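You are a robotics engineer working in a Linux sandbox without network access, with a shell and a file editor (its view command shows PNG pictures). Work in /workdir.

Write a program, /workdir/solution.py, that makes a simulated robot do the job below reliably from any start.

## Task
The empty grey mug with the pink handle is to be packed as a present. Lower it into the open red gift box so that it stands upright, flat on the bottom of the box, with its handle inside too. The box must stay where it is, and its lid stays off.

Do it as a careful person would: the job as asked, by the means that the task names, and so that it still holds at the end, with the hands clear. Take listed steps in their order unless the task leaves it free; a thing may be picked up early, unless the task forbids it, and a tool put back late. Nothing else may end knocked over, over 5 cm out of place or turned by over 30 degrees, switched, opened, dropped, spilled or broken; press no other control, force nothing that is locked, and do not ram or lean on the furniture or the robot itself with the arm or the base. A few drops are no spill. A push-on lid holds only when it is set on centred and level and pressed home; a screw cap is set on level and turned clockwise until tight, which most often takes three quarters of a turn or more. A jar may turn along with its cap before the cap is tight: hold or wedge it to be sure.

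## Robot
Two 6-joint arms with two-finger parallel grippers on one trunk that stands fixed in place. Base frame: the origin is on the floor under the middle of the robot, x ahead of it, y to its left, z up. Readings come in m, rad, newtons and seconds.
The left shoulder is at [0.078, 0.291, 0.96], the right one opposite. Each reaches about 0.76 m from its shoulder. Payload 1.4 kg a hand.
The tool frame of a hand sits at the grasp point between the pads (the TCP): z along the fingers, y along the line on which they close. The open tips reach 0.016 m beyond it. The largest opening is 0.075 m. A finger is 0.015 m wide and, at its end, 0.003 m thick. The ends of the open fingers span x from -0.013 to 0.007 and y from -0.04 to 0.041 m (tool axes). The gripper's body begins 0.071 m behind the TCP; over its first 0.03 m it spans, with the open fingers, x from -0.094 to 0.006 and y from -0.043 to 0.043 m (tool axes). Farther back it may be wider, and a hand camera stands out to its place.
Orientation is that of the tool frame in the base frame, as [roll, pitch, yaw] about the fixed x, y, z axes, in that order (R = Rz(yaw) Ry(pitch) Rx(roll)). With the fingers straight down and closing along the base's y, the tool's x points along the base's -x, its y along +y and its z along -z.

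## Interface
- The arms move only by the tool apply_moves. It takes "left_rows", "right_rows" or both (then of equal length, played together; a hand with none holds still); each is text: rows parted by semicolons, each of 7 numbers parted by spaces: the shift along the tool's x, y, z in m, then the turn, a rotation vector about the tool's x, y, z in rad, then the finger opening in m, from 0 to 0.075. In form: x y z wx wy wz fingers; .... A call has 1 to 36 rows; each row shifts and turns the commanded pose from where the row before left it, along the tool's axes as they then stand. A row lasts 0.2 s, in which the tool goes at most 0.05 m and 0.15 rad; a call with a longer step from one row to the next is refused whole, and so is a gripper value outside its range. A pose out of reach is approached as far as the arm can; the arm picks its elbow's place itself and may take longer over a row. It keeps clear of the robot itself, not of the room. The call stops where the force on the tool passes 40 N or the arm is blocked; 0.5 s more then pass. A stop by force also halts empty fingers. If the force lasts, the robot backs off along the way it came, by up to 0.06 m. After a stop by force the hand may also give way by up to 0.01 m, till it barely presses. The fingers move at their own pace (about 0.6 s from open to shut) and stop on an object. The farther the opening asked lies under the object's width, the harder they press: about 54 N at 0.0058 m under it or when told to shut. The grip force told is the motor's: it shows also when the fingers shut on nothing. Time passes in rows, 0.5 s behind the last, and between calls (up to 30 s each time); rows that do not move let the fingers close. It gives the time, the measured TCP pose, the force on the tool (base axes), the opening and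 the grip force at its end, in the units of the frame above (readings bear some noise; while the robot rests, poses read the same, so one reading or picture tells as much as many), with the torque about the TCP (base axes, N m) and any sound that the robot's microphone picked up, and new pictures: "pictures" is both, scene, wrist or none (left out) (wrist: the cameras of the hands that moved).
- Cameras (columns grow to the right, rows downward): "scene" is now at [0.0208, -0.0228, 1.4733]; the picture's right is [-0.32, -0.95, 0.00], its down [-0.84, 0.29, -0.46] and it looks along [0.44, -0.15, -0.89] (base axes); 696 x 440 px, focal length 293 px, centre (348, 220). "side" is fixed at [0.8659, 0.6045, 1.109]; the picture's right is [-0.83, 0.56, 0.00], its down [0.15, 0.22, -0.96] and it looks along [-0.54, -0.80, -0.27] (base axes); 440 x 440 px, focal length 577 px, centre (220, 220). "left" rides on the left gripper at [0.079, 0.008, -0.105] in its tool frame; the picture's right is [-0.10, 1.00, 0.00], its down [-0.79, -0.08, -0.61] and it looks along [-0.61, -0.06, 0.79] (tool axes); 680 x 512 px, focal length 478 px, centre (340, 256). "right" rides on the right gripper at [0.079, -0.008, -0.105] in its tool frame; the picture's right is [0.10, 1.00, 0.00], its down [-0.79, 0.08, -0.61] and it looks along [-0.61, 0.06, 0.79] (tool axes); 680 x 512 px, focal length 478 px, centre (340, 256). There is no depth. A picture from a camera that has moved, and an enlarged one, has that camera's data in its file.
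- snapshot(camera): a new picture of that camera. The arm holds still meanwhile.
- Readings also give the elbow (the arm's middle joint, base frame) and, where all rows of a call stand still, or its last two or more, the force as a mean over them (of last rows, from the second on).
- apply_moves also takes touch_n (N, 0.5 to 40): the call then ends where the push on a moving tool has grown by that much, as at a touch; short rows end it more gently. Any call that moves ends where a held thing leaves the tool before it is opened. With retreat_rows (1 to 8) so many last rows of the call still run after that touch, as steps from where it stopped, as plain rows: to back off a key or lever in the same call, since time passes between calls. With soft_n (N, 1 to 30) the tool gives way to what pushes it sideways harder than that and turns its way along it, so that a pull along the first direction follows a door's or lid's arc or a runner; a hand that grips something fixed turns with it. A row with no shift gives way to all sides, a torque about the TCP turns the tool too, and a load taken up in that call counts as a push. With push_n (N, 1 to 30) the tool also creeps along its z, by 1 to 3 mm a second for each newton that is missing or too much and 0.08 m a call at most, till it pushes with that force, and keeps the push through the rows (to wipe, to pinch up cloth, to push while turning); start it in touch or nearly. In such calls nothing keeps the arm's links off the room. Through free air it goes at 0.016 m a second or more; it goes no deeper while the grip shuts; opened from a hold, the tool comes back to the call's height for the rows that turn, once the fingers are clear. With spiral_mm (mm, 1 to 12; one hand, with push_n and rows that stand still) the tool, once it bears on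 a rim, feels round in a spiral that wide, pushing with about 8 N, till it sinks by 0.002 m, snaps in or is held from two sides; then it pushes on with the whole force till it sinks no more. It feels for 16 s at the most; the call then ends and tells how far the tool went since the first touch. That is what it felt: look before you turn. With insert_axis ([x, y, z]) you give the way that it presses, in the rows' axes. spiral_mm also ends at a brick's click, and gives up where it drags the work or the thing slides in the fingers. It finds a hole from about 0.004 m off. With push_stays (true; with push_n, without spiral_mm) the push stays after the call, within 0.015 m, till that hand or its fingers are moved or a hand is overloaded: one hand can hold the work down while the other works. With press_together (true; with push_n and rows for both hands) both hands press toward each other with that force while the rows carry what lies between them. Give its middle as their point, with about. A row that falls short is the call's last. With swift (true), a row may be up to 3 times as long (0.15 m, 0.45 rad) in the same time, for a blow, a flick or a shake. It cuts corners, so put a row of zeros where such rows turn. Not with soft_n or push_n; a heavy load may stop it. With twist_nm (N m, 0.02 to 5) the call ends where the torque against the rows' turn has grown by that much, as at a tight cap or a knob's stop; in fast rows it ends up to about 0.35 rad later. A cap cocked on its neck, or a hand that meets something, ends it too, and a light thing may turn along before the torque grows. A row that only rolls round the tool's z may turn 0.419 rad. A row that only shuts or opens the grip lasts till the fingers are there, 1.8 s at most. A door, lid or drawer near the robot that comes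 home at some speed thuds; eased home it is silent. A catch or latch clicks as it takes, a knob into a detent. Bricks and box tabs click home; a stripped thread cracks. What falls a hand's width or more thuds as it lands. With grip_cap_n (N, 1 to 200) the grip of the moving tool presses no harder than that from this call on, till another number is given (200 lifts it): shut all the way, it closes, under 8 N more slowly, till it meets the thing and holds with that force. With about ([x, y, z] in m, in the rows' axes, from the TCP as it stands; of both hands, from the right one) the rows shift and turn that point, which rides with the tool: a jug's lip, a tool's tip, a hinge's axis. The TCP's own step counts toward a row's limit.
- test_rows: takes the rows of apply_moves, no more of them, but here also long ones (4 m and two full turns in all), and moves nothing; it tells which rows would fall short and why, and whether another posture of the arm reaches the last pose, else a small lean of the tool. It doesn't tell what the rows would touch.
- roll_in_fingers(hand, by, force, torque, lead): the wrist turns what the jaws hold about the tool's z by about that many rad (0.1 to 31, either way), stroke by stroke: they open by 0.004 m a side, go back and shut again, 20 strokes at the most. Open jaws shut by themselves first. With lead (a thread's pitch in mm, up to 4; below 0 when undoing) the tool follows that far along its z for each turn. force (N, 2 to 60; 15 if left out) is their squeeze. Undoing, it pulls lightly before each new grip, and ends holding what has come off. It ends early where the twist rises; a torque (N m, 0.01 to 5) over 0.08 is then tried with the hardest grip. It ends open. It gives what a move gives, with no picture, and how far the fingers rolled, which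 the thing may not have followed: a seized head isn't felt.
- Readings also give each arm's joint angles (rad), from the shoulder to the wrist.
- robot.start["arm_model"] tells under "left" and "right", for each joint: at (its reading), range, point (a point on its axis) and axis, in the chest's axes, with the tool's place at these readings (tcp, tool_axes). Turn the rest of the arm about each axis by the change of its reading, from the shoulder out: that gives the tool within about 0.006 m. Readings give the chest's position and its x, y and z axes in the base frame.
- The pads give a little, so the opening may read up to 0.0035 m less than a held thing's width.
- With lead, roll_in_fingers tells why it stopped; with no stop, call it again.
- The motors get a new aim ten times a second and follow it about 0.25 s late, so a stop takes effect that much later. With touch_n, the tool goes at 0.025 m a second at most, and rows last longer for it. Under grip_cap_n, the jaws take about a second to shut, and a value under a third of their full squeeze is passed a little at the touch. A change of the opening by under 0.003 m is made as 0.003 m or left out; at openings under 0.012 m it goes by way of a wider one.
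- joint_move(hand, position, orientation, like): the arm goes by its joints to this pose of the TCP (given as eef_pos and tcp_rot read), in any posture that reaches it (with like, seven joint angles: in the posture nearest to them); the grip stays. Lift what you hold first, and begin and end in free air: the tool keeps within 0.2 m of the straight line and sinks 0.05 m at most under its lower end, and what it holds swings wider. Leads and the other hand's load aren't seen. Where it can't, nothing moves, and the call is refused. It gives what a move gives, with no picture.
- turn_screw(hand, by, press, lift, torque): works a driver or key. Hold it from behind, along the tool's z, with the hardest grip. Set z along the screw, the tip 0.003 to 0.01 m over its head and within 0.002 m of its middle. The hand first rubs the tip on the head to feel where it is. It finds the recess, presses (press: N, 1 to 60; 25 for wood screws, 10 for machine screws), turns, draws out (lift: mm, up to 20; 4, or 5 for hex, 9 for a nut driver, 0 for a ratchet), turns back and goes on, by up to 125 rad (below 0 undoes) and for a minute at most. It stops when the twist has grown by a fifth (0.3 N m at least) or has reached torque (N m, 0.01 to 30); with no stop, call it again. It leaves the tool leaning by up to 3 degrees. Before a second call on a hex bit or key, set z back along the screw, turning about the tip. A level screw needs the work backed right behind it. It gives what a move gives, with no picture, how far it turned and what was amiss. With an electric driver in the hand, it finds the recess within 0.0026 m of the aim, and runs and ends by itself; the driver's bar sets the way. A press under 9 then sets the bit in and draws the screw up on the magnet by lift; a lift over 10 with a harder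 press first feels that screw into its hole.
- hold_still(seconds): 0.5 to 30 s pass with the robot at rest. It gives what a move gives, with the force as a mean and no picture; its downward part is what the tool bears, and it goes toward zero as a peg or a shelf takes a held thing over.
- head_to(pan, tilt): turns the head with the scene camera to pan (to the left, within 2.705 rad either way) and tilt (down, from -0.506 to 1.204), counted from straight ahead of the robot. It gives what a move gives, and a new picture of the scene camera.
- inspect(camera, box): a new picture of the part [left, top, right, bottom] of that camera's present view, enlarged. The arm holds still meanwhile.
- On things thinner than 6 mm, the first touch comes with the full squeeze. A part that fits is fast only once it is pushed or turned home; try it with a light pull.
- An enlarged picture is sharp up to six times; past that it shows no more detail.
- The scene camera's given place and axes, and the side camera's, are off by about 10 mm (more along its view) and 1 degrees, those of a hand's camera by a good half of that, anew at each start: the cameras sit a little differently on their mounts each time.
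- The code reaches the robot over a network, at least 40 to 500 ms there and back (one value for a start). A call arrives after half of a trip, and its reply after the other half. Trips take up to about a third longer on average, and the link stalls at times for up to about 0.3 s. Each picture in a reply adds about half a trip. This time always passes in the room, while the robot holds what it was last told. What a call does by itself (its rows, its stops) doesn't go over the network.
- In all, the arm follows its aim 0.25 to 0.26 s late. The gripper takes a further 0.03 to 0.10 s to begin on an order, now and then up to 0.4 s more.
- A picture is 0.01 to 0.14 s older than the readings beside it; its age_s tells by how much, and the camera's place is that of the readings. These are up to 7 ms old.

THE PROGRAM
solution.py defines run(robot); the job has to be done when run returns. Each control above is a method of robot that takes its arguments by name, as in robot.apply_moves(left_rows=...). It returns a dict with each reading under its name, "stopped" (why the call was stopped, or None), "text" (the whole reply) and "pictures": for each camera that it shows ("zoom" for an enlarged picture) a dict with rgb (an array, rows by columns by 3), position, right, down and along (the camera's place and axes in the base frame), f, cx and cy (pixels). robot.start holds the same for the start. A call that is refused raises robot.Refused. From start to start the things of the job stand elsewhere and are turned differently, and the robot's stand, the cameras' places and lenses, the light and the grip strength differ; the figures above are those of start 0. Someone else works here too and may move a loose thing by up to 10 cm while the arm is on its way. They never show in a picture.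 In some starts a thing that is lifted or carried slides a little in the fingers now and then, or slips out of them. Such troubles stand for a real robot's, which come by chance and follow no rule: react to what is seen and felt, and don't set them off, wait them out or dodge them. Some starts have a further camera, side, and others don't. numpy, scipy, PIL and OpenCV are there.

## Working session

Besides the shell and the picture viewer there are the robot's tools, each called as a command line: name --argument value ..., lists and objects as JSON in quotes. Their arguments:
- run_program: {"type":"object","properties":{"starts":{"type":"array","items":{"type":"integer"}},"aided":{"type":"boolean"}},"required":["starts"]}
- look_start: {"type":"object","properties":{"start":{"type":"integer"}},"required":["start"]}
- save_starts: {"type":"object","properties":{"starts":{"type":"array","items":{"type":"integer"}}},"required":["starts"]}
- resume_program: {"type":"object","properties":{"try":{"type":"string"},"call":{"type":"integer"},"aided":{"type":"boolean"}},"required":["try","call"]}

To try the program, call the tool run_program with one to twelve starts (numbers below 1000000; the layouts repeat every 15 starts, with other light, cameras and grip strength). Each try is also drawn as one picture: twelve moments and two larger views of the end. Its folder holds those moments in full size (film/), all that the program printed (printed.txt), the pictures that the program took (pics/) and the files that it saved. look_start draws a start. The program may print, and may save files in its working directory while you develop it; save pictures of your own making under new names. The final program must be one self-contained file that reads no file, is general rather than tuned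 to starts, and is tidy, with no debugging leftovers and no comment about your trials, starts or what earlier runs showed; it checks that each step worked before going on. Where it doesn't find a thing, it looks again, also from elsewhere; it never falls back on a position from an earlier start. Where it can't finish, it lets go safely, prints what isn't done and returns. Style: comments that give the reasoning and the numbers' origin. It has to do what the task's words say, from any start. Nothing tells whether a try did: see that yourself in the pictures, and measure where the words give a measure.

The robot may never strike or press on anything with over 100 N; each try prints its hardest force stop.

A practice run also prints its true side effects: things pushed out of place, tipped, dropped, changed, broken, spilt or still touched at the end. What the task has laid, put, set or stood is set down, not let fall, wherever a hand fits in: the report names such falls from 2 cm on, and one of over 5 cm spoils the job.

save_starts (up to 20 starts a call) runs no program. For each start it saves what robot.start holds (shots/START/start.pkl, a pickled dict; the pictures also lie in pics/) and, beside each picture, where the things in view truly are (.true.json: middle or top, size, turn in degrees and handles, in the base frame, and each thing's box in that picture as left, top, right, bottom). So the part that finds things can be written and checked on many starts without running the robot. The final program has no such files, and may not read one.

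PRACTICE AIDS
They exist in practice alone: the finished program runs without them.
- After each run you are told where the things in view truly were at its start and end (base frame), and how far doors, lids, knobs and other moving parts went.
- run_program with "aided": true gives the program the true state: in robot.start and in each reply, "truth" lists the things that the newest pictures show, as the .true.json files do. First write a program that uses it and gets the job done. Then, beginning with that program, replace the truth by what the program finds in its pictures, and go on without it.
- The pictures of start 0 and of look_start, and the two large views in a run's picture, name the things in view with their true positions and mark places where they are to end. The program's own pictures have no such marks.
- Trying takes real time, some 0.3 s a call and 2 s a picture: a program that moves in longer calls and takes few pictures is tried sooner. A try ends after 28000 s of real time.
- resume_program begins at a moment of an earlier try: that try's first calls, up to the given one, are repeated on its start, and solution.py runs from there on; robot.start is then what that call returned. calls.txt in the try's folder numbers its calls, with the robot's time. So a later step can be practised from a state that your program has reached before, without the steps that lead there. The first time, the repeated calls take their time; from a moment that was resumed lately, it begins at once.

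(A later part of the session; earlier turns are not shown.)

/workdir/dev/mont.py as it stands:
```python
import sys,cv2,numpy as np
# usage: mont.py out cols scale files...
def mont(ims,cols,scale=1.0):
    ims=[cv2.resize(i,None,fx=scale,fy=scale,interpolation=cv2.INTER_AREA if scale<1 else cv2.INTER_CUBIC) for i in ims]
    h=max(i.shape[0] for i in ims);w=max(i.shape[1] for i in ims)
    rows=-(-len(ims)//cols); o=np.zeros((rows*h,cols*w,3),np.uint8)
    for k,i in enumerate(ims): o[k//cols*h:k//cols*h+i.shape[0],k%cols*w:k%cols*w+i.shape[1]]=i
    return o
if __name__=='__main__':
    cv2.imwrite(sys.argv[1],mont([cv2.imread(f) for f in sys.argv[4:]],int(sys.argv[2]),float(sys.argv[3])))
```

```bash
cd /workdir && cat src/50_job.py
```

```text
# ---------------------------------------------------------------------------
# The job.
# ---------------------------------------------------------------------------
MUG_WEIGHT = 3.4                    # N, from the force readings with and without it
HEAD_VIEWS = [(-0.1, 0.87, 0.0), (-0.5, 0.8, 0.1), (0.35, 0.8, 0.1)]     # pan, tilt, arms wider by
COMFORTABLE = 14.0                  # a plan up to this cost is carried out as it is
ROUNDS = 10
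SMALL_TURNS = [lean + yaw * UP for yaw in (0, -5 * DEG, 5 * DEG)
               for lean in [np.zeros(3), *(4 * DEG * heading(np.arange(6) * 60 * DEG))]]


def level(v):
    return unit(v * (1, 1, 0))


def still(thing):
    """The thing as something to measure a camera by."""
    return Body(thing, doubt(FIXED, FIXED), thing.marks, thing.solids)


def fits_close_up(camera, mug, least=0.72):
    share, count = agreement(camera, mug)
    return share > least and count > 20


def find_camera(camera, mug, metres, radians):
    """Put a hand's camera where it sees the mug as its picture shows it, if there is such a place."""
    poses = along_sight(camera, mug, np.linspace(-3, 3, 9) * metres, (-radians, 0, radians))
    lock_on(camera, mug, camera, 3.5 * metres, poses)
    fit([camera], [mug], [min(reach, metres) for reach in NARROWING])
    return fits_close_up(camera, mug)


def find_in_hand(camera, mug, tool):
    """Put the held mug where the hand's camera sees it, if it does.  Between the pads it can
    only sink, shift along them and swing about their normal."""
    if fits_close_up(camera, mug, 0.85):
        return True
    normal = tool.R[:, 1]
    ahead = np.cross(normal, UP)
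    poses = [mug.turned(swing * normal, tool.p).shifted(on * ahead - sink * UP)
             for swing in np.arange(-8, 9, 4) * DEG for on in np.arange(-0.004, 0.013, 0.004)
             for sink in np.arange(0, 0.02, 0.003)]
    lock_on(camera, mug, mug, 0.003, poses)
    fit([camera], [mug], NARROWING[3:])
    return fits_close_up(camera, mug)


def find_over_box(cameras, mug, box, reach, turns):
    lock_in_space(cameras, mug, (reach,) * 3, turns, [box])
    fit(cameras, [box, mug], NARROWING[2:])
    for name, thing in (("box", box), ("mug", mug)):
        views = [agreement(camera, thing, [box, mug]) for camera in cameras]
        shares = [share for share, count in views if count > 35]        # the hand hides much
        if not shares or max(shares) < 0.55 or min(shares) < 0.45:
            raise Trouble("I can't see the %s where it should be" % name)


class Job:
    def __init__(self, robot):
        self.link = Link(robot)
        self.arms = [Arm(self.link, side) for side in ("left", "right")]
        self.eye = self.wide = None     # the head camera's fitted pose and its whole view
        self.box = self.mug = None
        self.arm = self.held = None     # the arm at work and the mug's pose in its hand
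        self.holding, self.stagings = False, 0
        self.watcher = None             # the other arm, while its camera looks on

    # --- the head camera ---------------------------------------------------
    def zoom(self, point, radius):
        middle = self.wide.project(self.eye, point)
        half = radius * self.wide.f / np.linalg.norm(point - self.eye.p)
        low = np.clip(middle - half, 0, self.wide.size - 20)
        high = np.clip(middle + half, low + 20, self.wide.size)
        reply = self.link.call("inspect", camera="scene", box=[int(v) for v in (*low, *high)])
        return Picture(reply["pictures"]["zoom"])

    def head(self, *pictures, doubts=doubt(FIXED, FIXED)):
        return Camera(self.eye, doubts, pictures, [s for arm in self.arms for s in arm.screens()])

    def find_box(self):
        """The box and an enlarged picture of it, or None twice."""
        known = [self.box.pose()] if self.box else []
        for guess in known + box_guesses(self.eye, self.wide, TABLE_Z):
            camera = self.head(self.zoom(guess.p + 0.05 * UP, 0.13))
            box = box_body(guess, [0.03, 0.03, 0.015, 0.02, 0.02, 0.3])
            lock_on(camera, box, box, 0.02)
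            fit([camera], [box], (0.01, 0.008) + NARROWING)
            share, count = agreement(camera, box)
            if share > 0.65 and count > 60:
                return box, camera.pictures[0]
        return None, None

    def find_mug(self, box, box_picture):
        """The mug, in the box or on the table, and an enlarged picture of it, or None twice."""
        for guess in [None] + mug_guesses(self.eye, self.wide, TABLE_Z):
            camera = self.head(box_picture if guess is None else self.zoom(guess.p + 0.05 * UP, 0.1))
            mug = Body(guess or box.shifted(BOX_FLOOR * UP), [0.03, 0.03, 0.015, 0.02, 0.02, FIXED],
                       body_marks, [MUG_SOLID])
            lock_on(camera, mug, mug, 0.03, others=[box])
            fit([camera], [mug, still(box)], (0.006,) + NARROWING)
            share, count = agreement(camera, mug, [box])
            if share > 0.7 and count > 75:
                yaw, pink = handle_yaw([camera], mug, [box])
                if pink > 1:            # the pen pot has the mug's size, but no handle
                    return mug_body(mug @ upright(np.zeros(3), yaw), mug.doubt), camera.pictures[0]
        return None, None

    def survey(self):
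        """Find box and mug, with the arms out of the way.  That both stand level also
        corrects the head camera's told pose, which is good to 10 mm and a degree."""
        for pan, tilt, wider in HEAD_VIEWS:
            for arm in self.arms:
                arm.park(wider)
                if arm.mount is None:
                    arm.measure_mount()
            self.wide = Picture(self.link.call("head_to", pan=pan, tilt=tilt)["pictures"]["scene"])
            self.eye = self.wide.told
            box, box_picture = self.find_box()
            mug, mug_picture = self.find_mug(box, box_picture) if box else (None, None)
            if mug:
                break
        else:
            raise Trouble("I can't find the mug standing upright" if box else "I can't find the box")
        inside = abs(box.inward(mug.p)[:2]).max() < BOX_OUT + MUG_R - 0.01
        box.expected, box.doubt = upright(np.r_[box.p[:2], TABLE_Z], box.yaw), standing(0.05, 0.0005, 0.5)
        mug.expected = upright(np.r_[mug.p[:2], TABLE_Z + inside * BOX_FLOOR], mug.yaw)
        mug.doubt = [0.05, 0.05, 0.01, 0.1, 0.1, 0.5] if inside else standing(0.05, 0.0005, 0.5)
        camera = self.head(*{id(p): p for p in (box_picture, mug_picture)}.values(), doubts=doubt(0.01, DEG))
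        fit([camera], [box, mug])
        self.eye, self.box, self.mug = camera.pose(), box, mug

    def packed(self):
        """Upright, down on the floor (a mug on its handle would be 15 mm higher), all inside."""
        mug = self.box.inv() @ self.mug
        return (mug.lean < 4 * DEG and mug.p[2] < BOX_FLOOR + 0.008
                and abs(mug.outward(MUG_POINTS)[:, :2]).max() < BOX_ROOM + 0.003)

    # --- taking the mug ----------------------------------------------------
    def check_unmoved(self):
        """Someone may have moved mug or box since the survey."""
        apart = np.linalg.norm(self.mug.p - self.box.p)
        camera = self.head(self.zoom((self.mug.p + self.box.p) / 2 + 0.05 * UP, apart / 2 + 0.1))
        for name, thing in (("mug", self.mug), ("box", self.box)):
            share, count = agreement(camera, thing, [self.mug, self.box])
            if share < 0.4 and count > 40:
                raise Trouble("the %s is no longer where it was" % name)

    def hand_view(self, mug, metres, radians):
        return self.arm.camera(metres, radians, [(self.box, BOX_SOLIDS), (mug.pose(), [HANDLE_SOLID])])

    def locate_hand(self, metres, radians):
        """Find the hand, which may be three times `metres` off, from the standing mug in its camera."""
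        mug = Body(self.mug, doubt(FIXED, FIXED), body_marks)
        camera = self.hand_view(mug, metres, radians)
        if not find_camera(camera, mug, metres, radians):
            raise Trouble("the hand's camera doesn't find the mug where it was")
        self.arm.learn(camera.pose(), self.arm.mount)

    def take(self, arm, held):
        self.arm, self.held = arm, held
        grasp = self.mug @ held.inv()
        over = grasp.shifted((self.mug.p + (MUG_H + 0.022) * UP - grasp.outward(FINGER_TIP)) * UP)
        close_by = over.shifted(0.025 * level(self.mug.p - grasp.p))        # both flanks are in view
        stand_off = close_by.shifted(-0.1 * heading(hand_azimuth(grasp)) + 0.025 * UP)
        arm.opening = APPROACH_OPENING
        arm.move(stand_off.shifted(0.06 * UP), stand_off)
        self.check_unmoved()
        self.locate_hand(0.015, 4 * DEG)            # the readings can be 35 mm and 7 degrees off
        arm.move(stand_off, close_by, step=0.02)
        self.locate_hand(0.004, 1.5 * DEG)
        arm.settle(over)
        arm.move(grasp, step=0.01)
        arm.settle(grasp)
        if np.linalg.norm(arm.pose().p - grasp.p) > 0.006:
            raise Trouble("the fingers don't get down over the mug's wall")
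        arm.grip(0.0)
        self.held, self.holding = arm.pose().inv() @ self.mug, True
        if not self.check_grip():
            self.check_unmoved()

    def check_grip(self):
        """The mug can slide in the fingers: see whether it has, and where it sits in them now."""
        if not 0.002 < self.arm.width() < 0.018:    # flat pads on the curved 4 mm wall read 4 to 14 mm
            raise Trouble("the fingers don't hold the mug's wall")
        mug = Body(self.in_hand(), doubt(0.006, 3 * DEG), body_marks)
        found = find_in_hand(self.hand_view(mug, FIXED, FIXED), mug, self.arm.pose())
        if found:
            self.held = self.arm.pose().inv() @ mug
        return found

    def in_hand(self):
        return self.arm.pose() @ self.held

    def lift(self):
        """Off the table: without bracing, the weight would bend the arm and drag the mug by 2 cm."""
        arm = self.arm
        arm.move(arm.braced(arm.pose().shifted(0.025 * UP), MUG_WEIGHT, self.in_hand().p), step=0.008)

    def carry(self, mug):
        """Up to this pose's height, then across.  The arm is never sent down first: its
        joints would then rest on their friction and sink by up to 2 cm on the way."""
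        for _ in range(4):
            short = mug.p[2] - self.in_hand().p[2]
            if short > 0.003:
                self.arm.move(self.arm.pose().shifted(short * UP), step=0.015)
            self.check_grip()
            if mug.p[2] - self.in_hand().p[2] < 0.005:
                break
        else:
            raise Trouble("the arm doesn't get the mug high enough")
        self.arm.move(mug.shifted(max(self.in_hand().p[2] - mug.p[2], 0) * UP) @ self.held.inv(), step=0.018)
        self.check_grip()

    # --- watching the held mug ---------------------------------------------
    def post_watcher(self):
        """The head can't tell near from far to a few mm; the free hand's camera, from the side, can."""
        watcher = next(arm for arm in self.arms if arm is not self.arm)
        post = lookout(watcher, self.box.p + 0.11 * UP, self.eye.p)
        if post is None:
            return
        self.watcher = watcher
        for reach in (0.08, 0.02):      # the first look shows how far off the hand points
            watcher.move(post)
            camera, box = watcher.camera(0.015, 4 * DEG, self.arm.screens()), still(self.box)
            camera.screens.append((self.in_hand(), [MUG_SOLID]))
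            lock_on(camera, box, camera, reach,
                    along_sight(camera, box, np.arange(-0.03, 0.031, 0.015), np.arange(-6, 7, 3) * DEG))
            fit([camera], [box])
            share, count = agreement(camera, box)
            if share < 0.6 or count < 45:
                raise Trouble("the free hand's camera doesn't find the box")
            watcher.learn(camera.pose(), watcher.mount)

    def watch(self, reach, turns=((0, 0, 0),)):
        """Measure the held mug and the box, and from the mug, where the hand is."""
        mug = mug_body(self.in_hand(), doubt(0.006, 3 * DEG))
        box = box_body(self.box, standing(0.005, FIXED, 2 * DEG))
        apart = np.linalg.norm(mug.p - box.p)
        cameras = [self.head(self.zoom((mug.p + box.p) / 2 + 0.05 * UP, apart / 2 + 0.1))]
        if self.watcher:
            cameras.append(self.watcher.camera(0.003, 0.5 * DEG, self.arm.screens()))
        find_over_box(cameras, mug, box, reach, turns)
        self.box = box
        self.arm.learn(mug, self.held)

    # --- setting it down ---------------------------------------------------
    def steer(self, mug):
        """Bring the held mug to this pose, up or down in short steps that each mend the last."""
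        arm, goal, stalls = self.arm, mug @ self.held.inv(), 0
        while abs(above := arm.pose().p[2] - goal.p[2]) > 0.012:
            arm.move(goal.shifted((above - np.copysign(0.012, above)) * UP), step=0.006)
            stalls = stalls + 1 if abs(arm.pose().p[2] - goal.p[2]) > abs(above) - 0.003 else 0
            if stalls > 3:                          # friction accounts for 25 mm of lost travel at most
                raise Trouble("something is in the mug's way")
        arm.settle(goal, within=0.0015, tries=4)
        self.check_grip()

    def set_down(self, mug):
        """Feel for the ground under this pose, hand the weight over to it, and let go."""
        arm, goal, stalls = self.arm, mug @ self.held.inv(), 0
        for _ in range(30):
            height = arm.pose().p[2] - goal.p[2]
            arm.move(goal.shifted((height - 0.005) * UP), step=0.005)
            stalls = stalls + 1 if arm.pose().p[2] - goal.p[2] > height - 0.0015 else 0
            if stalls >= (2 if height < 0.008 else 7):
                break
        else:
            raise Trouble("I feel no ground under the mug")
        if height > 0.015:
            raise Trouble("something stops the mug on its way down")
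        # Two stalled steps have given off a third of the weight; with most of the rest
        # off too, the arm doesn't spring up when the fingers open.
        rest = goal.shifted((arm.pose().p[2] - goal.p[2]) * UP)
        arm.move(arm.braced(rest, -0.5 * MUG_WEIGHT, mug.p), step=0.005)
        self.let_go()

    def let_go(self):
        self.arm.grip(RELEASE_OPENING)
        self.holding = False
        self.arm.move(self.arm.pose().shifted(0.06 * UP), step=0.01)

    def choose_seat(self):
        cost, mug = best_seat(self.arm, self.held, self.box, least_spare=0.005)
        if cost >= NO_WAY:
            raise Trouble("held like this, the mug doesn't go into the box")
        return mug.yaw

    def pack(self, arm, held):
        self.take(arm, held)
        yaw = self.choose_seat()
        self.lift()
        self.carry(seat(self.box, yaw, lowered_points(self.held))[0].shifted((CARRY_HEIGHT - BOX_FLOOR) * UP))
        self.post_watcher()
        self.watch(0.025, SMALL_TURNS)
        # The foot's heights over the box's floor at which it is measured and centred again.
        for height in (CARRY_HEIGHT - BOX_FLOOR, BOX_H + 0.004, 0.06, 0.022):
            for _ in range(4):
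                points = lowered_points(self.held)
                goal, play = seat(self.box, yaw, points)
                self.steer(goal.shifted(height * UP))
                self.watch(0.009)
                mug = self.box.inv() @ self.in_hand()
                if (BOX_ROOM - abs(mug.outward(points)[:, :2]).max() > min(0.008, 0.6 * play)
                        and mug.lean < 3 * DEG):
                    break
            else:
                raise Trouble("the mug won't stay centred over the box")
        self.set_down(seat(self.box, yaw, points)[0])

    def stage(self, arm, held, staged):
        """Stand the mug where it can be packed from."""
        self.take(arm, held)
        self.lift()
        self.carry(staged.shifted(STAGING_HEIGHT * UP))
        self.set_down(staged)
        self.stagings += 1

    # --- all together ------------------------------------------------------
    def put_back(self):
        """Stand the mug where it was taken from."""
        here = self.in_hand()
        if np.linalg.norm((here.p - self.mug.p)[:2]) > 0.02:
            height = STAGING_HEIGHT
            if passing_cost(self.held, self.mug, upright(np.r_[here.p[:2], TABLE_Z], here.yaw), self.box) >= NO_WAY:
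                height = CARRY_HEIGHT
                if here.p[2] < TABLE_Z + BOX_H:
                    self.steer(here.shifted((TABLE_Z + BOX_H - here.p[2]) * UP))
            self.carry(self.mug.shifted(max(height, self.in_hand().p[2] - TABLE_Z + 0.01) * UP))
        if self.in_hand().p[2] > self.mug.p[2] + 0.03:
            self.steer(self.mug.shifted(0.02 * UP))
        self.set_down(self.mug)

    def withdraw(self):
        """Both hands empty, then up, back and away from the things."""
        if self.watcher:
            self.watcher.park()
            self.watcher = None
        if self.holding and self.arm.width() > 0.002:
            self.put_back()
        if self.arm:
            self.holding, self.arm.opening = False, max(self.arm.opening, RELEASE_OPENING)
            hand = self.arm.pose()
            clear = hand.shifted(max(TABLE_Z + MUG_H + 0.045 - hand.p[2], 0) * UP)
            self.arm.move(clear, step=0.01)
            self.arm.move(clear.shifted(-0.1 * level(hand.p - self.arm.base) + 0.06 * UP))
            self.arm.park()
            self.arm = None

    def advance(self):
        """Pack the mug or, if that would stretch the arm or cramp the hand, move it to a better place."""
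        cost, arm, held = best_packing(self.arms, self.mug, self.box)
        if cost > COMFORTABLE:
            table = TableMap(self.head(self.zoom(self.mug.p, TableMap.SPAN)), self.mug, self.box)
            staged_cost, *staging = best_staging(self.arms, self.mug, self.box, table)
            if staged_cost + 3 + 8 * self.stagings < min(cost, NO_WAY):     # each move must pay better
                return self.stage(*staging)
        if cost >= NO_WAY:
            raise Trouble("neither arm can take the mug and reach the box with it")
        self.pack(arm, held)


def run(robot):
    job, reason = Job(robot), "the mug doesn't stand in the box"
    for rounds_left in range(ROUNDS, -1, -1):
        try:
            job.withdraw()
            job.survey()
            if job.packed():
                print("Done: the mug stands in the box, handle inside, and the hands are clear.")
                return
            if rounds_left:
                job.advance()
        except Trouble as trouble:
            reason = str(trouble)
            print("Starting over: %s." % reason)
    print("Not done: the mug is not packed (%s)." % reason)
```

```bash
cd /workdir && cat build.sh dev/hook.py dev/w.py dev/load.py dev/ed.py; ls runs | tail -20; ls dev
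```

```text
#!/bin/sh
cd /workdir; cat src/*.py > solution.py; [ "$1" = final ] || cat dev/hook.py >> solution.py; python3 -c "import ast;ast.parse(open('solution.py').read())"


# ======================= development hook =======================
import pickle as _pk, time as _tm, traceback as _tb
def _r(x,k=1e3,n=1): return np.round(np.asarray(x,float)*k,n).tolist()
class _Rec:
    def __init__(s,robot): s._r=robot; s.log=[]; s.start=robot.start; s.Refused=robot.Refused
    def __getattr__(s,n):
        f=getattr(s._r,n)
        def g(**k):
            r=f(**k); s.log.append((n,k,r))
            if r.get('stopped') or 'sound' in r.get('text','') : print('   !!',len(s.log),n,r.get('stopped'),[l for l in r['text'].split('\n') if 'sound' in l or 'stop' in l])
            return r
        return g
_S={'n':0,'fits':[]}
import builtins as _bi
_det=open('detail.txt','w')
def print(*a):
    _bi.print(*a,file=_det,flush=True); t=str(a[0])
    if not t.startswith(('fit',' >','  ##','   !!')): _bi.print(*[str(x)[:150] if 'Traceback' not in t else x for x in a])
def _draw(cam,things,pic):
    im=pic.rgb[...,::-1].copy()
    for t in things:
        _,u,n,K=visible_marks(cam,pic,t,things)
        if not len(u): continue
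        w=max(0.0009*pixels_per_metre(cam,pic,t),1.5); off,st=find_edges(pic,u,n,K,w)
        for p,o,s in zip(u,off,st): cv2.circle(im,tuple(np.round(p*8).astype(int)),9,(0,255,0) if s>3 and abs(o)<=w else (255,0,255),-1,cv2.LINE_AA,3)
    return im
_fit=fit
def fit(cameras,things,*a,**k):
    import sys
    _fit(cameras,things,*a,**k); _S['n']+=1; who=sys._getframe(1).f_code.co_name; who={'find_camera':'locate_hand','find_in_hand':'check_grip','find_over_box':'watch'}.get(who,who)
    ims=[_draw(c,things,p) for c in cameras for p in c.pictures]; H=max(i.shape[0] for i in ims)
    cv2.imwrite('fit%03d_%s.jpg'%(_S['n'],who),np.hstack([np.pad(i,((0,H-i.shape[0]),(0,0),(0,0))) for i in ims]),[1,90])
    s='fit%03d c%d %s'%(_S['n'],len(_S['rec'].log),who)
    for t in things:
        s+=' | '+' '.join('%.2f/%d'%agreement(c,t,things) for c in cameras)
        if t.doubt[0]>1e-5: s+=' p%s y%.0f l%.1f d%s'%(_r(t.p),t.yaw/DEG,t.lean/DEG,_r(t.p-t.expected.p))
    for c in cameras:
        if c.doubt[0]>1e-5: s+=' | cam%s %s'%(_r(c.p-c.expected.p,n=0),_r(turn_vector(c.R@c.expected.R.T),1/DEG))
    print(s)
    _S['fits'].append((who,len(_S['rec'].log),[(c.p,c.R,c.expected.p,c.expected.R,c.doubt) for c in cameras],[(t.p,t.R,getattr(t.marks,'__name__',''),t.expected.p,t.expected.R,t.doubt) for t in things]))
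def _wrap(cls,name,after=None):
    f=getattr(cls,name)
    def g(self,*a,**k):
        try: r=f(self,*a,**k)
        except Trouble as e: print('  ##',name,'trouble:',e); raise
        if after: after(self,r,*a,**k)
        return r
    setattr(cls,name,g)
def _truth(link): return [(t['name'][-3:],t['centre'],t['yaw'],t['tilt'],t['foot_top_z'][0]) for t in link.now.get('truth',[]) if t['name'] in('mug','gift box') and 'centre' in t]
def _true(link):
    T={t['name']:t for t in link.now.get('truth',[]) if 'centre' in t}
    if 'mug' not in T or 'gift box' not in T: return ''
    m,b=T['mug'],T['gift box']; w=(m['yaw']+20)*DEG
    M=upright(np.array(m['centre'])-.0192*heading(w-20*DEG+12*DEG)*0-.0192*heading(w-17*DEG),w); B=upright(b['centre'],b['yaw']*DEG)
    return 'TRUE mug %s y%.0f tilt %s foot %.0f box %s y%.0f clear %.0f'%(_r(m['centre'][:2],n=0),m['yaw'],m['tilt'],m['foot_top_z'][0]*1e3-750,_r(b['centre'][:2],n=0),b['yaw'],(BOX_ROOM-abs((B.inv()@M).outward(MUG_POINTS)[:,:2]).max())*1e3)
def _state(tag):
    def f(j,r,*a,**k):
        if j.arm is None or j.held is None: print(' >',tag); return
        m=j.in_hand(); b=j.box.inv()@m
        print(' >',tag,'c%d t%.0f'%(len(_S['rec'].log),j.link.now['clock']),'mug',_r(m.p,n=0),'inbox',_r(b.p),'yaw %.0f lean %.1f'%(b.yaw/DEG,b.lean/DEG),'w %.1f'%(j.arm.width()*1e3),'Fz',j.link.now[j.arm.side+'_wrist_force'][2],'spare %.0f'%(j.arm.spare_reach(j.arm.pose())*1e3),*(['off',_r(m.p-a[0].p)] if a and isinstance(a[0],Pose) else []),_true(j.link))
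    return f
for _n in('take','lift','carry','steer','let_go','watch'): _wrap(Job,_n,_state(_n))
_wrap(Job,'survey',lambda j,r:print(' > survey packed',j.packed(),*_truth(j.link)))
_bs=best_staging
def best_staging(arms,mug,box,table):
    r=_bs(arms,mug,box,table); im=cv2.cvtColor(np.clip(table.room*2500,0,255).astype(np.uint8),cv2.COLOR_GRAY2BGR); im[table.room==0]=(0,0,255)
    for q in staging_places(arms,mug,box,table): cv2.circle(im,tuple(((q[:2]-table.corner)/table.CELL).astype(int)),0,(0,160,0),-1)
    if r[1]:
        cv2.circle(im,tuple(((r[3].p[:2]-table.corner)/table.CELL).astype(int)),13,(255,0,0),1); G=mug@r[2].inv()
        print(' > staging cost %.1f %s tilt %.0f to'%(r[0],r[1].side,np.arccos(-G.R[2,2])/DEG),_r(r[3].p),'%.0f'%(r[3].yaw/DEG))
    else: print(' > no staging')
    cv2.imwrite('table%03d.png'%_S['n'],cv2.resize(im.transpose(1,0,2)[::-1,::-1],None,fx=2.5,fy=2.5))
    return r
_bp=best_packing
def best_packing(arms,mug,box):
    import sys
    c,a,held=_bp(arms,mug,box)
    if a and sys._getframe(1).f_code.co_name!='best_staging':
        G=mug@held.inv(); az=np.arctan2(G.R[1,2],G.R[0,2]); c2,m=best_seat(a,held,box)
        print(' > plan cost %.1f %s side %d tilt %.0f swing %.0f handle %.0f play %.1f'%(c,a.side,np.sign(np.cross(heading(az),G.p-mug.p)[2]),np.arccos(-G.R[2,2])/DEG,(az-a.azimuth_to(mug.p))/DEG,wrap(mug.yaw-az)/DEG,seat(box,m.yaw,lowered_points(held))[1]*1e3))
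    return c,a,held
def _ser(x):
    if isinstance(x,Camera): return ('cam',x.p,x.R,x.doubt,[dict(rgb=p.rgb,f=p.f,cx=p.centre[0]+.5,cy=p.centre[1]+.5,position=p.told.p,right=p.told.R[:,0],down=p.told.R[:,1],along=p.told.R[:,2]) for p in x.pictures],[(q.p,q.R,s) for q,s in x.screens],(x.own[0].p,x.own[0].R,x.own[1]) if x.own else None)
    if isinstance(x,Body): return ('body',x.p,x.R,x.doubt,x.marks.__name__)
    if isinstance(x,Pose): return ('pose',x.p,x.R)
    if isinstance(x,list) and x and isinstance(x[0],Pose): return ('list',[_ser(y) for y in x])
    return ('raw',x)
_S['dumps']=[]
def _dump(name):
    f=globals()[name]
    def g(*a):
        T=[r['truth'] for _,_,r in _S['rec'].log if r.get('truth')]
        _S['dumps'].append((name,len(_S['rec'].log),[_ser(x) for x in a],T[-2:])); return f(*a)
    globals()[name]=g
for _n in('find_camera','find_in_hand','find_over_box'): _dump(_n)
_run=run
def run(robot):
    rec=_S['rec']=_Rec(robot); t=_tm.process_time()
    try: _run(rec)
    except Exception: print(_tb.format_exc())
    finally:
        _pk.dump((rec.start,[(n,k,{a:b for a,b in r.items() if a!='pictures' or n=='head_to'}) for n,k,r in rec.log]),open('log.pkl','wb')); _pk.dump(_S['dumps'],open('dumps.pkl','wb')); print('calls',len(rec.log),'cpu %.0f'%(_tm.process_time()-t))
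exec(open('dev/load.py').read())
def de(x):
    k=x[0]
    if k=='cam':
        return Camera(Pose(x[1],x[2]),x[3],[Picture(p) for p in x[4]],[(Pose(p,R),s) for p,R,s in x[5]],(Pose(x[6][0],x[6][1]),x[6][2]) if x[6] else ())
    if k=='body':
        m=globals()[x[4]]; return Body(Pose(x[1],x[2]),x[3],m,{'mug_marks':[MUG_SOLID],'box_marks':BOX_SOLIDS}.get(x[4],()))
    if k=='pose': return Pose(x[1],x[2])
    if k=='list': return [de(y) for y in x[1]]
    return x[1]
def dumps(pat,name):
    for d in sorted(glob.glob('runs/'+pat)):
        try: D=pickle.load(open(d+'/dumps.pkl','rb'))
        except Exception: continue
        for n,c,a,T in D:
            if n==name: yield '%s:c%d'%(d[5:],c),a,T
def truth_of(T):
    o={}
    for tt in T:
        for t in tt:
            if 'centre' in t: o[t['name']]=t
    return o
def err(T,mug,box):
    t=truth_of(T)
    if 'mug' not in t or 'gift box' not in t: return None
    m,b=t['mug'],t['gift box']
    # true middle = middle of bounding box in the mug's own (rotated) frame
    mid=mug.outward(0.0192*heading(-17*DEG)+0.05*UP)
    e=(mid-box.p)[:2]-(np.array(m['centre'])-b['centre'])[:2]
    return np.r_[e*1e3,(mid[2]-m['centre'][2])*1e3,wrap(mug.yaw-(m['yaw']+20)*DEG)/DEG,mug.lean/DEG,m['tilt']]
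def show(cams,things,tag=''):
    ims=[draw(c,things,crop=60) for c in cams]; ims=[cv2.resize(i,None,fx=420/i.shape[0],fy=420/i.shape[0],interpolation=cv2.INTER_CUBIC) for i in ims]
    im=np.hstack(ims); cv2.putText(im,tag,(5,20),0,0.6,(0,255,255),2); return im
if __name__=='__main__':
    import time; ims=[]
    for tag,a,T in dumps(sys.argv[1],'find_over_box'):
        cams,mug,box,*rest=[de(x) for x in a]; t=time.time(); e0=err(T,mug,box)
        try: find_over_box(cams,mug,box,*rest); ok=1
        except Trouble: ok=0
        e=err(T,mug,box); bad=not ok or (e is not None and (np.linalg.norm(e[:2])>4.5 or abs(e[4]-e[5])>1.6))
        if bad or len(sys.argv)>2: print('%-18s ok%d %.1fs'%(tag,ok,time.time()-t),' '.join('%.2f/%-3d'%agreement(c,mug,[mug,box]) for c in cams),np.round(e0,0) if e0 is not None else '',np.round(e,1) if e is not None else '','BAD' if bad else '')
        if bad: ims.append(show(cams,[mug,box],tag))
    if ims: cv2.imwrite('/tmp/a.png',mont(ims[::max(1,len(ims)//8)][:8],2,1))
import glob,sys,pickle,json
sys.path.insert(0,'/workdir/dev')
for _f in sorted(glob.glob('/workdir/src/*.py')): exec(compile(open(_f).read(),_f,'exec'))
from tt import TT
from mont import mont
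np.set_printoptions(precision=4, suppress=True, linewidth=170)
def draw(cam,things,pic=None,crop=None):
    pic=pic or cam.pictures[0]; im=pic.rgb[...,::-1].copy(); al=[]
    for t in things:
        _,u,n,K=visible_marks(cam,pic,t,things)
        if not len(u): continue
        w=max(0.0009*pixels_per_metre(cam,pic,t),1.5); off,st=find_edges(pic,u,n,K,w); al.append(u)
        for p,o,s in zip(u,off,st): cv2.circle(im,tuple(np.round(p*8).astype(int)),10,(0,255,0) if s>3 and abs(o)<=w else (255,0,255),-1,cv2.LINE_AA,3)
    if crop and al:
        u=np.vstack(al); a=np.maximum(u.min(0)-crop,0).astype(int); b=(u.max(0)+crop).astype(int); im=im[a[1]:b[1],a[0]:b[0]]
    return im
def tool(r,h): return Pose(r[h+'_eef_pos'],Rotation.from_euler('xyz',r[h+'_tcp_rot']).as_matrix())
def now_at(start,log,c):
    n=dict(start)
    for _,_,r in log[:c]: n.update(r)
    return n
class F:
    def __init__(s,p): s.p='/workdir/'+p; s.s=open(s.p).read()
    def sub(s,a,b,n=1):
        assert a in s.s,a
        s.s=s.s.replace(a,b) if n==0 else s.s.replace(a,b,n); return s
    def cut(s,a,b,new):
        i=s.s.index(a); j=s.s.index(b,i) if b else len(s.s); s.s=s.s[:i]+new+s.s[j:]; return s
    def __enter__(s): return s
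    def __exit__(s,t,*a):
        if t is None: open(s.p,'w').write(s.s)
008_start2
008_start3
008_start4
008_start5
008_start6
009_start1
009_start10
009_start14
009_start3
009_start4
009_start6
010_start1
010_start10
010_start11
010_start13
010_start14
010_start4
010_start5
010_start7
010_start9
c1.py
c2.py
c3.py
c4.py
c5.py
e1.py
e2.py
e3.py
e4.py
ed.py
fit0.py
g.py
h1.py
h2.py
h3.py
hook.py
j1.py
lib0.py
load.py
m1.py
mont.py
p1.py
p2.py
r1.py
r2.py
r3.py
sl.py
src_v0
src_v1
src_v2
tr.py
tt.py
w.py
```

```bash
cd /workdir && cp -r src dev/src_v3 && python3 dev/w.py '010*' 2>&1 | tail -30; grep -c . runs/010_start1/detail.txt; grep -v '^fit' runs/010_start1/detail.txt | cut -c1-210 | head -90
```

```text
010_start1:c95     ok1 0.2s 0.34/35  0.79/94  [12. 16.  5. -3.  3.  5.] [ 4.5  1.2 -1.  -0.7  7.6  5. ] BAD
010_start1:c102    ok0 0.1s 0.89/9   0.40/131 [ 6.  7.  4. -1.  4.  8.] [ 1.8  7.2  0.8 -4.2  2.4  8. ] BAD
010_start1:c172    ok1 0.1s 0.71/62  0.69/96  [ 1. -3.  0.  1.  7.  3.] [-1.6  0.2 -0.5  1.9  5.6  3. ] BAD
010_start1:c266    ok0 0.1s 0.35/48  0.76/113 [-5.  1. -1.  4.  0.  3.] [-1.3  2.7 -1.3  4.   2.1  3. ] BAD
010_start14:c48    ok1 0.1s 0.98/57  0.85/66  [ 3. -0.  1.  6.  0.  2.] [ 3.  -2.4  1.   5.8  0.2  2. ] BAD
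010_start5:c42     ok1 0.2s 0.83/23  0.62/97  [-37. -21.   2. 179.   2.   5.] [-33.9 -16.2  -3.  179.4   3.6   5. ] BAD
010_start5:c47     ok1 0.1s 0.71/17  0.58/93  [-33. -19.  -2. 179.   0.   1.] [-33.4 -17.2   0.7 179.    1.5   1. ] BAD
010_start5:c56     ok0 0.1s 0.32/19  0.54/92  [-35. -14.   0. 179.   4.   0.] [-34.6 -10.3  -0.7 178.8   0.8   0. ] BAD
010_start7:c33     ok0 0.2s 0.48/65  0.40/96  [ 7. -8. -2. 14.  3.  9.] [-4.2  7.8  0.5  8.7  7.3  9. ] BAD
010_start7:c96     ok0 0.2s 0.43/65  0.29/94  [ 3. -4. -5. 18.  6.  7.] [-2.1 10.4  0.  12.1  7.4  7. ] BAD
010_start7:c157    ok0 0.2s 0.34/59  0.52/87  [ 8. -4. -8. 14.  4. 12.] [-4.3  6.8  2.1  7.2  8.4 12. ] BAD
010_start7:c215    ok0 0.2s 0.46/61  0.30/96  [ 0. -2. -4. 16.  3.  4.] [-5.4 10.   1.3 10.6  2.9  4. ] BAD
010_start7:c275    ok0 0.2s 0.35/74  0.31/96  [ 2. -3. -6. 16.  6.  7.] [-5.1 10.1 -0.2 10.3  7.2  7. ] BAD
010_start7:c359    ok0 0.2s 0.47/75  0.32/95  [-3. -6. -7. 15.  4.  5.] [-4.4  8.7  0.7  8.8  4.6  5. ] BAD
010_start7:c420    ok0 0.2s 0.67/24  0.46/92  [-1.  3. -7. 19.  3. 10.] [ 7.5 -2.6 -0.1 12.3  4.7 10. ] BAD
010_start7:c479    ok1 0.2s 0.58/38  0.49/93  [ 3. 10. -8. 18.  3. 11.] [ 6.3 -0.4 -0.6 10.7  7.2 11. ] BAD
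010_start7:c486    ok1 0.1s 0.77/52  0.50/123 [ 5.  1. -2. 10.  0.  7.] [ 5.6  0.5 -0.4  8.1  3.8  7. ] BAD
010_start7:c493    ok1 0.1s 0.80/59  0.51/122 [10.  2.  0.  8.  1.  3.] [ 3.6  1.1 -0.   7.   0.5  3. ] BAD
201
 > survey packed False ('mug', [0.667, 0.09, 0.8], -133.0, 0, 0.75)
 > plan cost 16.0 left side 1 tilt 56 swing -16 handle -79 play 8.9
 > staging cost 9.2 left tilt 44 to [575.5, 73.7, 750.5] -147
 > take c20 t26 mug [650.0, 104.0, 750.0] inbox [180.7, 138.2, 0.9] yaw -144 lean 0.0 w 8.9 Fz 1.3 spare 22 TRUE mug [664.0, 92.0] y-136 tilt 1 foot 0 box [592.0, -109.0] y-150 clear -159
 > lift c21 t28 mug [650.0, 108.0, 769.0] inbox [182.8, 142.1, 19.3] yaw -144 lean 0.8 w 8.9 Fz -3.9 spare 18 TRUE mug [664.0, 97.0] y-136 tilt 2 foot 13 box [592.0, -109.0] y-150 clear -162
 > carry c27 t33 mug [586.0, 77.0, 782.0] inbox [112.2, 148.0, 32.0] yaw -176 lean 1.7 w 8.9 Fz -3.9 spare 40 off [10.9, 3.8, 6.1] TRUE mug [591.0, 62.0] y-168 tilt 2 foot 28 box [592.0, -109.0] y-150 clear -12
 > let_go c42 t50 mug [572.0, 72.0, 789.0] inbox [97.5, 150.5, 39.4] yaw -177 lean 1.1 w 19.7 Fz -2.9 spare 37 TRUE mug [583.0, 56.0] y-169 tilt 0 foot 0 box [592.0, -109.0] y-150 clear -120
 > survey packed False ('mug', [0.583, 0.056, 0.8], -169.0, 0, 0.75)
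 > plan cost 6.8 right side 1 tilt 52 swing 16 handle 159 play 12.3
  ## take trouble: the mug is no longer where it was
Starting over: the mug is no longer where it was.
 > let_go c66 t80 mug [561.0, 54.0, 770.0] inbox [77.9, 138.5, 20.2] yaw 180 lean 3.7 w 20.5 Fz -2.7 spare 28 TRUE mug [581.0, 57.0] y-172 tilt 0 foot 0 box [592.0, -109.0] y-150 clear -121
 > survey packed False ('mug', [0.581, 0.057, 0.8], -172.0, 0, 0.75)
 > plan cost 13.1 right side 1 tilt 56 swing 8 handle 164 play 13.0
 > take c82 t102 mug [573.0, 62.0, 751.0] inbox [93.6, 140.1, 1.6] yaw 177 lean 1.2 w 9.2 Fz 2.8 spare 46 TRUE mug [580.0, 58.0] y-174 tilt 2 foot -1 box [592.0, -109.0] y-150 clear -122
 > lift c83 t105 mug [568.0, 60.0, 756.0] inbox [88.2, 140.9, 6.2] yaw 176 lean 0.4 w 7.8 Fz -5.5 spare 44 TRUE mug [578.0, 57.0] y-172 tilt 3 foot -2 box [592.0, -109.0] y-150 clear -123
 > carry c89 t112 mug [578.0, -97.0, 877.0] inbox [17.4, 0.2, 127.7] yaw 136 lean 2.6 w 7.3 Fz -3.0 spare 49 off [3.5, 11.8, 5.5] TRUE mug [577.0, -109.0] y150 tilt 5 foot 118 box [592.0, -109.0] y-150 clear -2
 > watch c95 t118 mug [571.0, -107.0, 871.0] inbox [5.7, -4.6, 121.9] yaw 139 lean 7.6 w 7.0 Fz -1.8 spare 49 TRUE mug [577.0, -109.0] y150 tilt 5 foot 118 box [592.0, -109.0] y-150 clear -2
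 > steer c100 t123 mug [576.0, -108.0, 864.0] inbox [9.4, -8.0, 114.7] yaw 135 lean 4.4 w 6.2 Fz -3.4 spare 24 off [0.7, 0.6, -7.5] TRUE mug [586.0, -109.0] y147 tilt 8 foot 103 box [592.0, -109.0] y-150 clear 
  ## watch trouble: I can't see the mug where it should be
Starting over: I can't see the mug where it should be.
 > carry c107 t133 mug [569.0, 51.0, 875.0] inbox [84.2, 132.3, 125.1] yaw 176 lean 2.1 w 5.9 Fz -5.3 spare 30 off [-1.5, -10.3, -0.3] TRUE mug [580.0, 65.0] y-173 tilt 20 foot 110 box [592.0, -109.0] y-150 cle
 > steer c117 t143 mug [567.0, 59.0, 770.0] inbox [86.3, 140.5, 20.9] yaw 177 lean 4.0 w 5.9 Fz -1.4 spare 59 off [-3.8, -2.2, -0.1] TRUE mug [581.0, 75.0] y-172 tilt 21 foot 6 box [592.0, -109.0] y-150 clear -
 > let_go c127 t155 mug [571.0, 59.0, 784.0] inbox [89.8, 138.0, 34.1] yaw 177 lean 0.8 w 20.5 Fz -2.6 spare 69 TRUE mug [617.0, 90.0] y-170 tilt 0 foot 0 box [592.0, -109.0] y-150 clear -133
 > survey packed False ('mug', [0.617, 0.09, 0.8], -170.0, 0, 0.75)
 > plan cost 14.1 left side -1 tilt 60 swing 8 handle -138 play 11.0
 > staging cost 10.9 left tilt 40 to [561.5, 34.1, 750.5] -178
 > take c146 t182 mug [607.0, 94.0, 751.0] inbox [138.9, 150.6, 1.0] yaw 179 lean 0.0 w 9.7 Fz 3.2 spare 100 TRUE mug [617.0, 90.0] y-168 tilt 1 foot 0 box [592.0, -109.0] y-150 clear -133
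 > lift c147 t185 mug [602.0, 94.0, 757.0] inbox [135.4, 153.1, 7.2] yaw 179 lean 1.2 w 9.5 Fz -6.9 spare 98 TRUE mug [614.0, 90.0] y-168 tilt 2 foot 0 box [592.0, -109.0] y-150 clear -135
 > carry c151 t191 mug [579.0, -114.0, 883.0] inbox [9.1, -14.7, 133.5] yaw 138 lean 8.5 w 7.0 Fz -6.0 spare 13 off [3.7, -6.1, 11.3] TRUE mug [595.0, -121.0] y143 tilt 12 foot 117 box [592.0, -109.0] y-150 cle
 > watch c157 t197 mug [587.0, -138.0, 884.0] inbox [4.1, -38.8, 134.9] yaw 133 lean 12.6 w 7.0 Fz -5.0 spare 13 TRUE mug [595.0, -121.0] y143 tilt 12 foot 117 box [592.0, -109.0] y-150 clear -7
 > steer c163 t204 mug [571.0, -111.0, 867.0] inbox [3.5, -7.7, 117.6] yaw 135 lean 3.6 w 7.0 Fz -2.8 spare 0 off [-4.7, -2.8, -4.6] TRUE mug [581.0, -101.0] y144 tilt 4 foot 109 box [592.0, -109.0] y-150 clear
 > watch c165 t204 mug [570.0, -112.0, 863.0] inbox [2.5, -7.7, 113.4] yaw 134 lean 4.1 w 7.0 Fz -2.8 spare 0 TRUE mug [581.0, -101.0] y144 tilt 4 foot 109 box [592.0, -109.0] y-150 clear 9
 > steer c170 t208 mug [571.0, -115.0, 865.0] inbox [2.0, -10.9, 115.9] yaw 135 lean 7.0 w 7.0 Fz -2.9 spare 0 off [-4.3, -6.4, -6.3] TRUE mug [580.0, -99.0] y144 tilt 3 foot 110 box [592.0, -109.0] y-150 clear
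 > watch c172 t208 mug [569.0, -110.0, 864.0] inbox [3.1, -5.9, 114.9] yaw 135 lean 5.6 w 7.0 Fz -2.9 spare 0 TRUE mug [580.0, -99.0] y144 tilt 3 foot 110 box [592.0, -109.0] y-150 clear 7
 > steer c177 t212 mug [568.0, -108.0, 861.0] inbox [2.7, -3.9, 111.3] yaw 135 lean 5.0 w 7.0 Fz -4.0 spare 0 off [-7.3, 0.0, -10.9] TRUE mug [578.0, -98.0] y144 tilt 2 foot 106 box [592.0, -109.0] y-150 clear 
 > watch c179 t212 mug [567.0, -108.0, 859.0] inbox [2.3, -2.9, 109.1] yaw 135 lean 3.1 w 7.0 Fz -4.0 spare 0 TRUE mug [578.0, -98.0] y144 tilt 2 foot 106 box [592.0, -109.0] y-150 clear 5
  ## steer trouble: something is in the mug's way
Starting over: something is in the mug's way.
 > carry c190 t226 mug [606.0, 84.0, 881.0] inbox [133.0, 142.5, 131.0] yaw 178 lean 1.8 w 6.2 Fz -6.6 spare 22 off [-0.5, -10.1, 7.8] TRUE mug [616.0, 99.0] y-175 tilt 4 foot 132 box [592.0, -109.0] y-150 clea
 > steer c204 t240 mug [610.0, 96.0, 768.0] inbox [142.6, 150.7, 18.5] yaw 179 lean 2.5 w 6.2 Fz -3.3 spare 57 off [3.6, 1.8, -2.5] TRUE mug [614.0, 110.0] y-175 tilt 3 foot 17 box [592.0, -109.0] y-150 clear -
 > let_go c214 t252 mug [610.0, 95.0, 797.0] inbox [141.9, 150.5, 47.8] yaw 179 lean 0.5 w 20.3 Fz -2.8 spare 57 TRUE mug [613.0, 110.0] y-176 tilt 0 foot 0 box [592.0, -109.0] y-150 clear -150
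 > survey packed False ('mug', [0.613, 0.11, 0.8], -176.0, 0, 0.75)
 > plan cost 18.3 left side -1 tilt 64 swing -4 handle -133 play 12.0
 > staging cost 9.3 left tilt 40 to [573.1, 80.6, 750.6] -140
 > take c234 t278 mug [603.0, 111.0, 751.0] inbox [143.2, 168.1, 1.2] yaw 173 lean 0.0 w 9.7 Fz 1.3 spare 126 TRUE mug [612.0, 110.0] y-174 tilt 1 foot 0 box [592.0, -109.0] y-150 clear -151
 > lift c235 t281 mug [598.0, 112.0, 762.0] inbox [139.8, 171.7, 12.7] yaw 174 lean 1.1 w 9.2 Fz -5.5 spare 124 TRUE mug [609.0, 109.0] y-175 tilt 3 foot 4 box [592.0, -109.0] y-150 clear -151
 > carry c239 t286 mug [581.0, -105.0, 892.0] inbox [14.8, -6.9, 142.4] yaw 138 lean 2.0 w 9.2 Fz -5.5 spare 5 off [4.6, 2.9, 20.2] TRUE mug [588.0, -111.0] y149 tilt 2 foot 136 box [592.0, -109.0] y-150 clear 
 > watch c245 t292 mug [577.0, -121.0, 886.0] inbox [3.4, -17.7, 137.0] yaw 140 lean 2.8 w 9.2 Fz -4.6 spare 5 TRUE mug [588.0, -111.0] y149 tilt 2 foot 135 box [592.0, -109.0] y-150 clear 6
 > steer c251 t298 mug [577.0, -109.0, 876.0] inbox [9.3, -8.3, 126.2] yaw 137 lean 0.4 w 9.2 Fz -1.8 spare 10 off [0.5, -1.1, 4.0] TRUE mug [585.0, -106.0] y146 tilt 3 foot 123 box [592.0, -109.0] y-150 clear 
 > watch c253 t298 mug [573.0, -112.0, 874.0] inbox [4.3, -8.4, 124.8] yaw 137 lean 2.2 w 9.2 Fz -1.8 spare 10 TRUE mug [585.0, -106.0] y146 tilt 3 foot 123 box [592.0, -109.0] y-150 clear 9
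 > steer c256 t300 mug [577.0, -107.0, 853.0] inbox [10.5, -6.3, 103.4] yaw 138 lean 0.2 w 9.2 Fz -4.0 spare 28 off [0.5, 1.3, -0.8] TRUE mug [588.0, -99.0] y147 tilt 1 foot 103 box [592.0, -109.0] y-150 clear 
 > watch c258 t300 mug [576.0, -106.0, 852.0] inbox [10.4, -5.2, 102.9] yaw 137 lean 0.4 w 9.2 Fz -4.0 spare 28 TRUE mug [588.0, -99.0] y147 tilt 1 foot 103 box [592.0, -109.0] y-150 clear 11
 > steer c264 t306 mug [577.0, -108.0, 814.0] inbox [10.0, -7.3, 64.7] yaw 138 lean 0.2 w 8.4 Fz -0.9 spare 35 off [0.6, 0.1, 0.7] TRUE mug [593.0, -102.0] y144 tilt 3 foot 62 box [592.0, -109.0] y-150 clear 9
  ## watch trouble: I can't see the mug where it should be
Starting over: I can't see the mug where it should be.
 > steer c276 t320 mug [581.0, -113.0, 848.0] inbox [10.4, -13.3, 99.1] yaw 138 lean 2.5 w 8.4 Fz -1.9 spare 26 off [3.5, -5.2, 2.3] TRUE mug [594.0, -102.0] y144 tilt 3 foot 96 box [592.0, -109.0] y-150 clear 
 > carry c282 t325 mug [601.0, 103.0, 865.0] inbox [137.8, 162.3, 115.3] yaw 172 lean 1.5 w 8.4 Fz -2.6 spare 90 off [-1.7, -7.8, -8.0] TRUE mug [607.0, 118.0] y179 tilt 1 foot 117 box [592.0, -109.0] y-150 cle
 > steer c293 t336 mug [603.0, 111.0, 770.0] inbox [143.4, 168.1, 20.5] yaw 173 lean 0.1 w 8.4 Fz -1.5 spare 114 off [0.1, 0.1, -0.7] TRUE mug [610.0, 126.0] y180 tilt 2 foot 24 box [592.0, -109.0] y-150 clear 
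 > let_go c303 t348 mug [601.0, 115.0, 786.0] inbox [143.9, 172.6, 36.2] yaw 174 lean 1.2 w 20.3 Fz -3.4 spare 109 TRUE mug [613.0, 125.0] y180 tilt 0 foot 0 box [592.0, -109.0] y-150 clear -162
 > survey packed False ('mug', [0.613, 0.125, 0.8], 180.0, 0, 0.75)
 > plan cost 15.5 left side -1 tilt 60 swing -8 handle -135 play 11.2
 > staging cost 10.3 left tilt 36 to [573.8, 80.0, 750.7] -146
 > take c320 t374 mug [605.0, 123.0, 750.0] inbox [151.0, 177.7, 0.3] yaw 169 lean 1.2 w 9.2 Fz 3.6 spare 128 TRUE mug [612.0, 125.0] y-176 tilt 2 foot -1 box [592.0, -109.0] y-150 clear -163
 > lift c321 t376 mug [602.0, 123.0, 760.0] inbox [148.0, 179.5, 10.7] yaw 169 lean 0.9 w 8.9 Fz -6.0 spare 127 TRUE mug [609.0, 124.0] y-176 tilt 2 foot 6 box [592.0, -109.0] y-150 clear -164
   !! 322 apply_moves stopped in row 8 (left hand): the held thing left the tool; the commanded pose is now the measured one ['stopped in row 8 (left hand): the held thing left the tool; the commanded pose is n
  ## carry trouble: the left arm was stopped (stopped in row 8 (left hand): the held thing left the tool; the commanded pose is now the measured one)
Starting over: the left arm was stopped (stopped in row 8 (left hand): the held thing left the tool; the commanded pose is now the measured one).
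 > survey packed False ('mug', [0.632, 0.055, 0.8], 151.0, 0, 0.75)
 > plan cost 16.8 right side 1 tilt 64 swing 0 handle 139 play 11.9
 > staging cost 11.5 left tilt 48 to [573.5, 77.1, 750.6] 164
  ## take trouble: the hand's camera doesn't find the mug where it was
Starting over: the hand's camera doesn't find the mug where it was.
 > survey packed False ('mug', [0.632, 0.055, 0.8], 151.0, 0, 0.75)
 > plan cost 16.8 right side 1 tilt 64 swing 0 handle 139 play 11.9
 > staging cost 11.5 left tilt 48 to [573.5, 77.5, 750.6] 164
  ## take trouble: the hand's camera doesn't find the mug where it was
Starting over: the hand's camera doesn't find the mug where it was.
 > survey packed False ('mug', [0.632, 0.055, 0.8], 151.0, 0, 0.75)
 > plan cost 16.8 right side 1 tilt 64 swing 0 handle 139 play 11.9
 > staging cost 11.5 left tilt 48 to [573.5, 77.5, 750.6] 164
 > take c361 t447 mug [618.0, 49.0, 751.0] inbox [125.4, 105.7, 2.0] yaw 140 lean 0.3 w 13.2 Fz 1.7 spare 31 TRUE mug [631.0, 56.0] y149 tilt 0 foot 0 box [592.0, -109.0] y-150 clear -105
 > lift c362 t449 mug [613.0, 48.0, 761.0] inbox [121.0, 107.2, 11.1] yaw 140 lean 1.8 w 7.8 Fz -4.5 spare 28 TRUE mug [636.0, 57.0] y160 tilt 7 foot -5 box [592.0, -109.0] y-150 clear -112
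   !! 363 apply_moves stopped in row 6 (right hand): the held thing left the tool; the commanded pose is now the measured one ['stopped in row 6 (right hand): the held thing left the tool; the commanded pose is
  ## carry trouble: the right arm was stopped (stopped in row 6 (right hand): the held thing left the tool; the commanded pose is now the measured one)
Starting over: the right arm was stopped (stopped in row 6 (right hand): the held thing left the tool; the commanded pose is now the measured one).
 > survey packed False ('mug', [0.632, 0.109, 0.8], -174.0, 0, 0.75)
 > plan cost 18.9 left side -1 tilt 64 swing -0 handle -135 play 11.4
 > staging cost 16.0 left tilt 44 to [576.6, 80.7, 750.6] -138
 > take c380 t476 mug [623.0, 108.0, 748.0] inbox [158.8, 156.4, -1.0] yaw 176 lean 1.9 w 9.5 Fz 2.8 spare 113 TRUE mug [629.0, 107.0] y-167 tilt 1 foot -1 box [592.0, -109.0] y-150 clear -142
```

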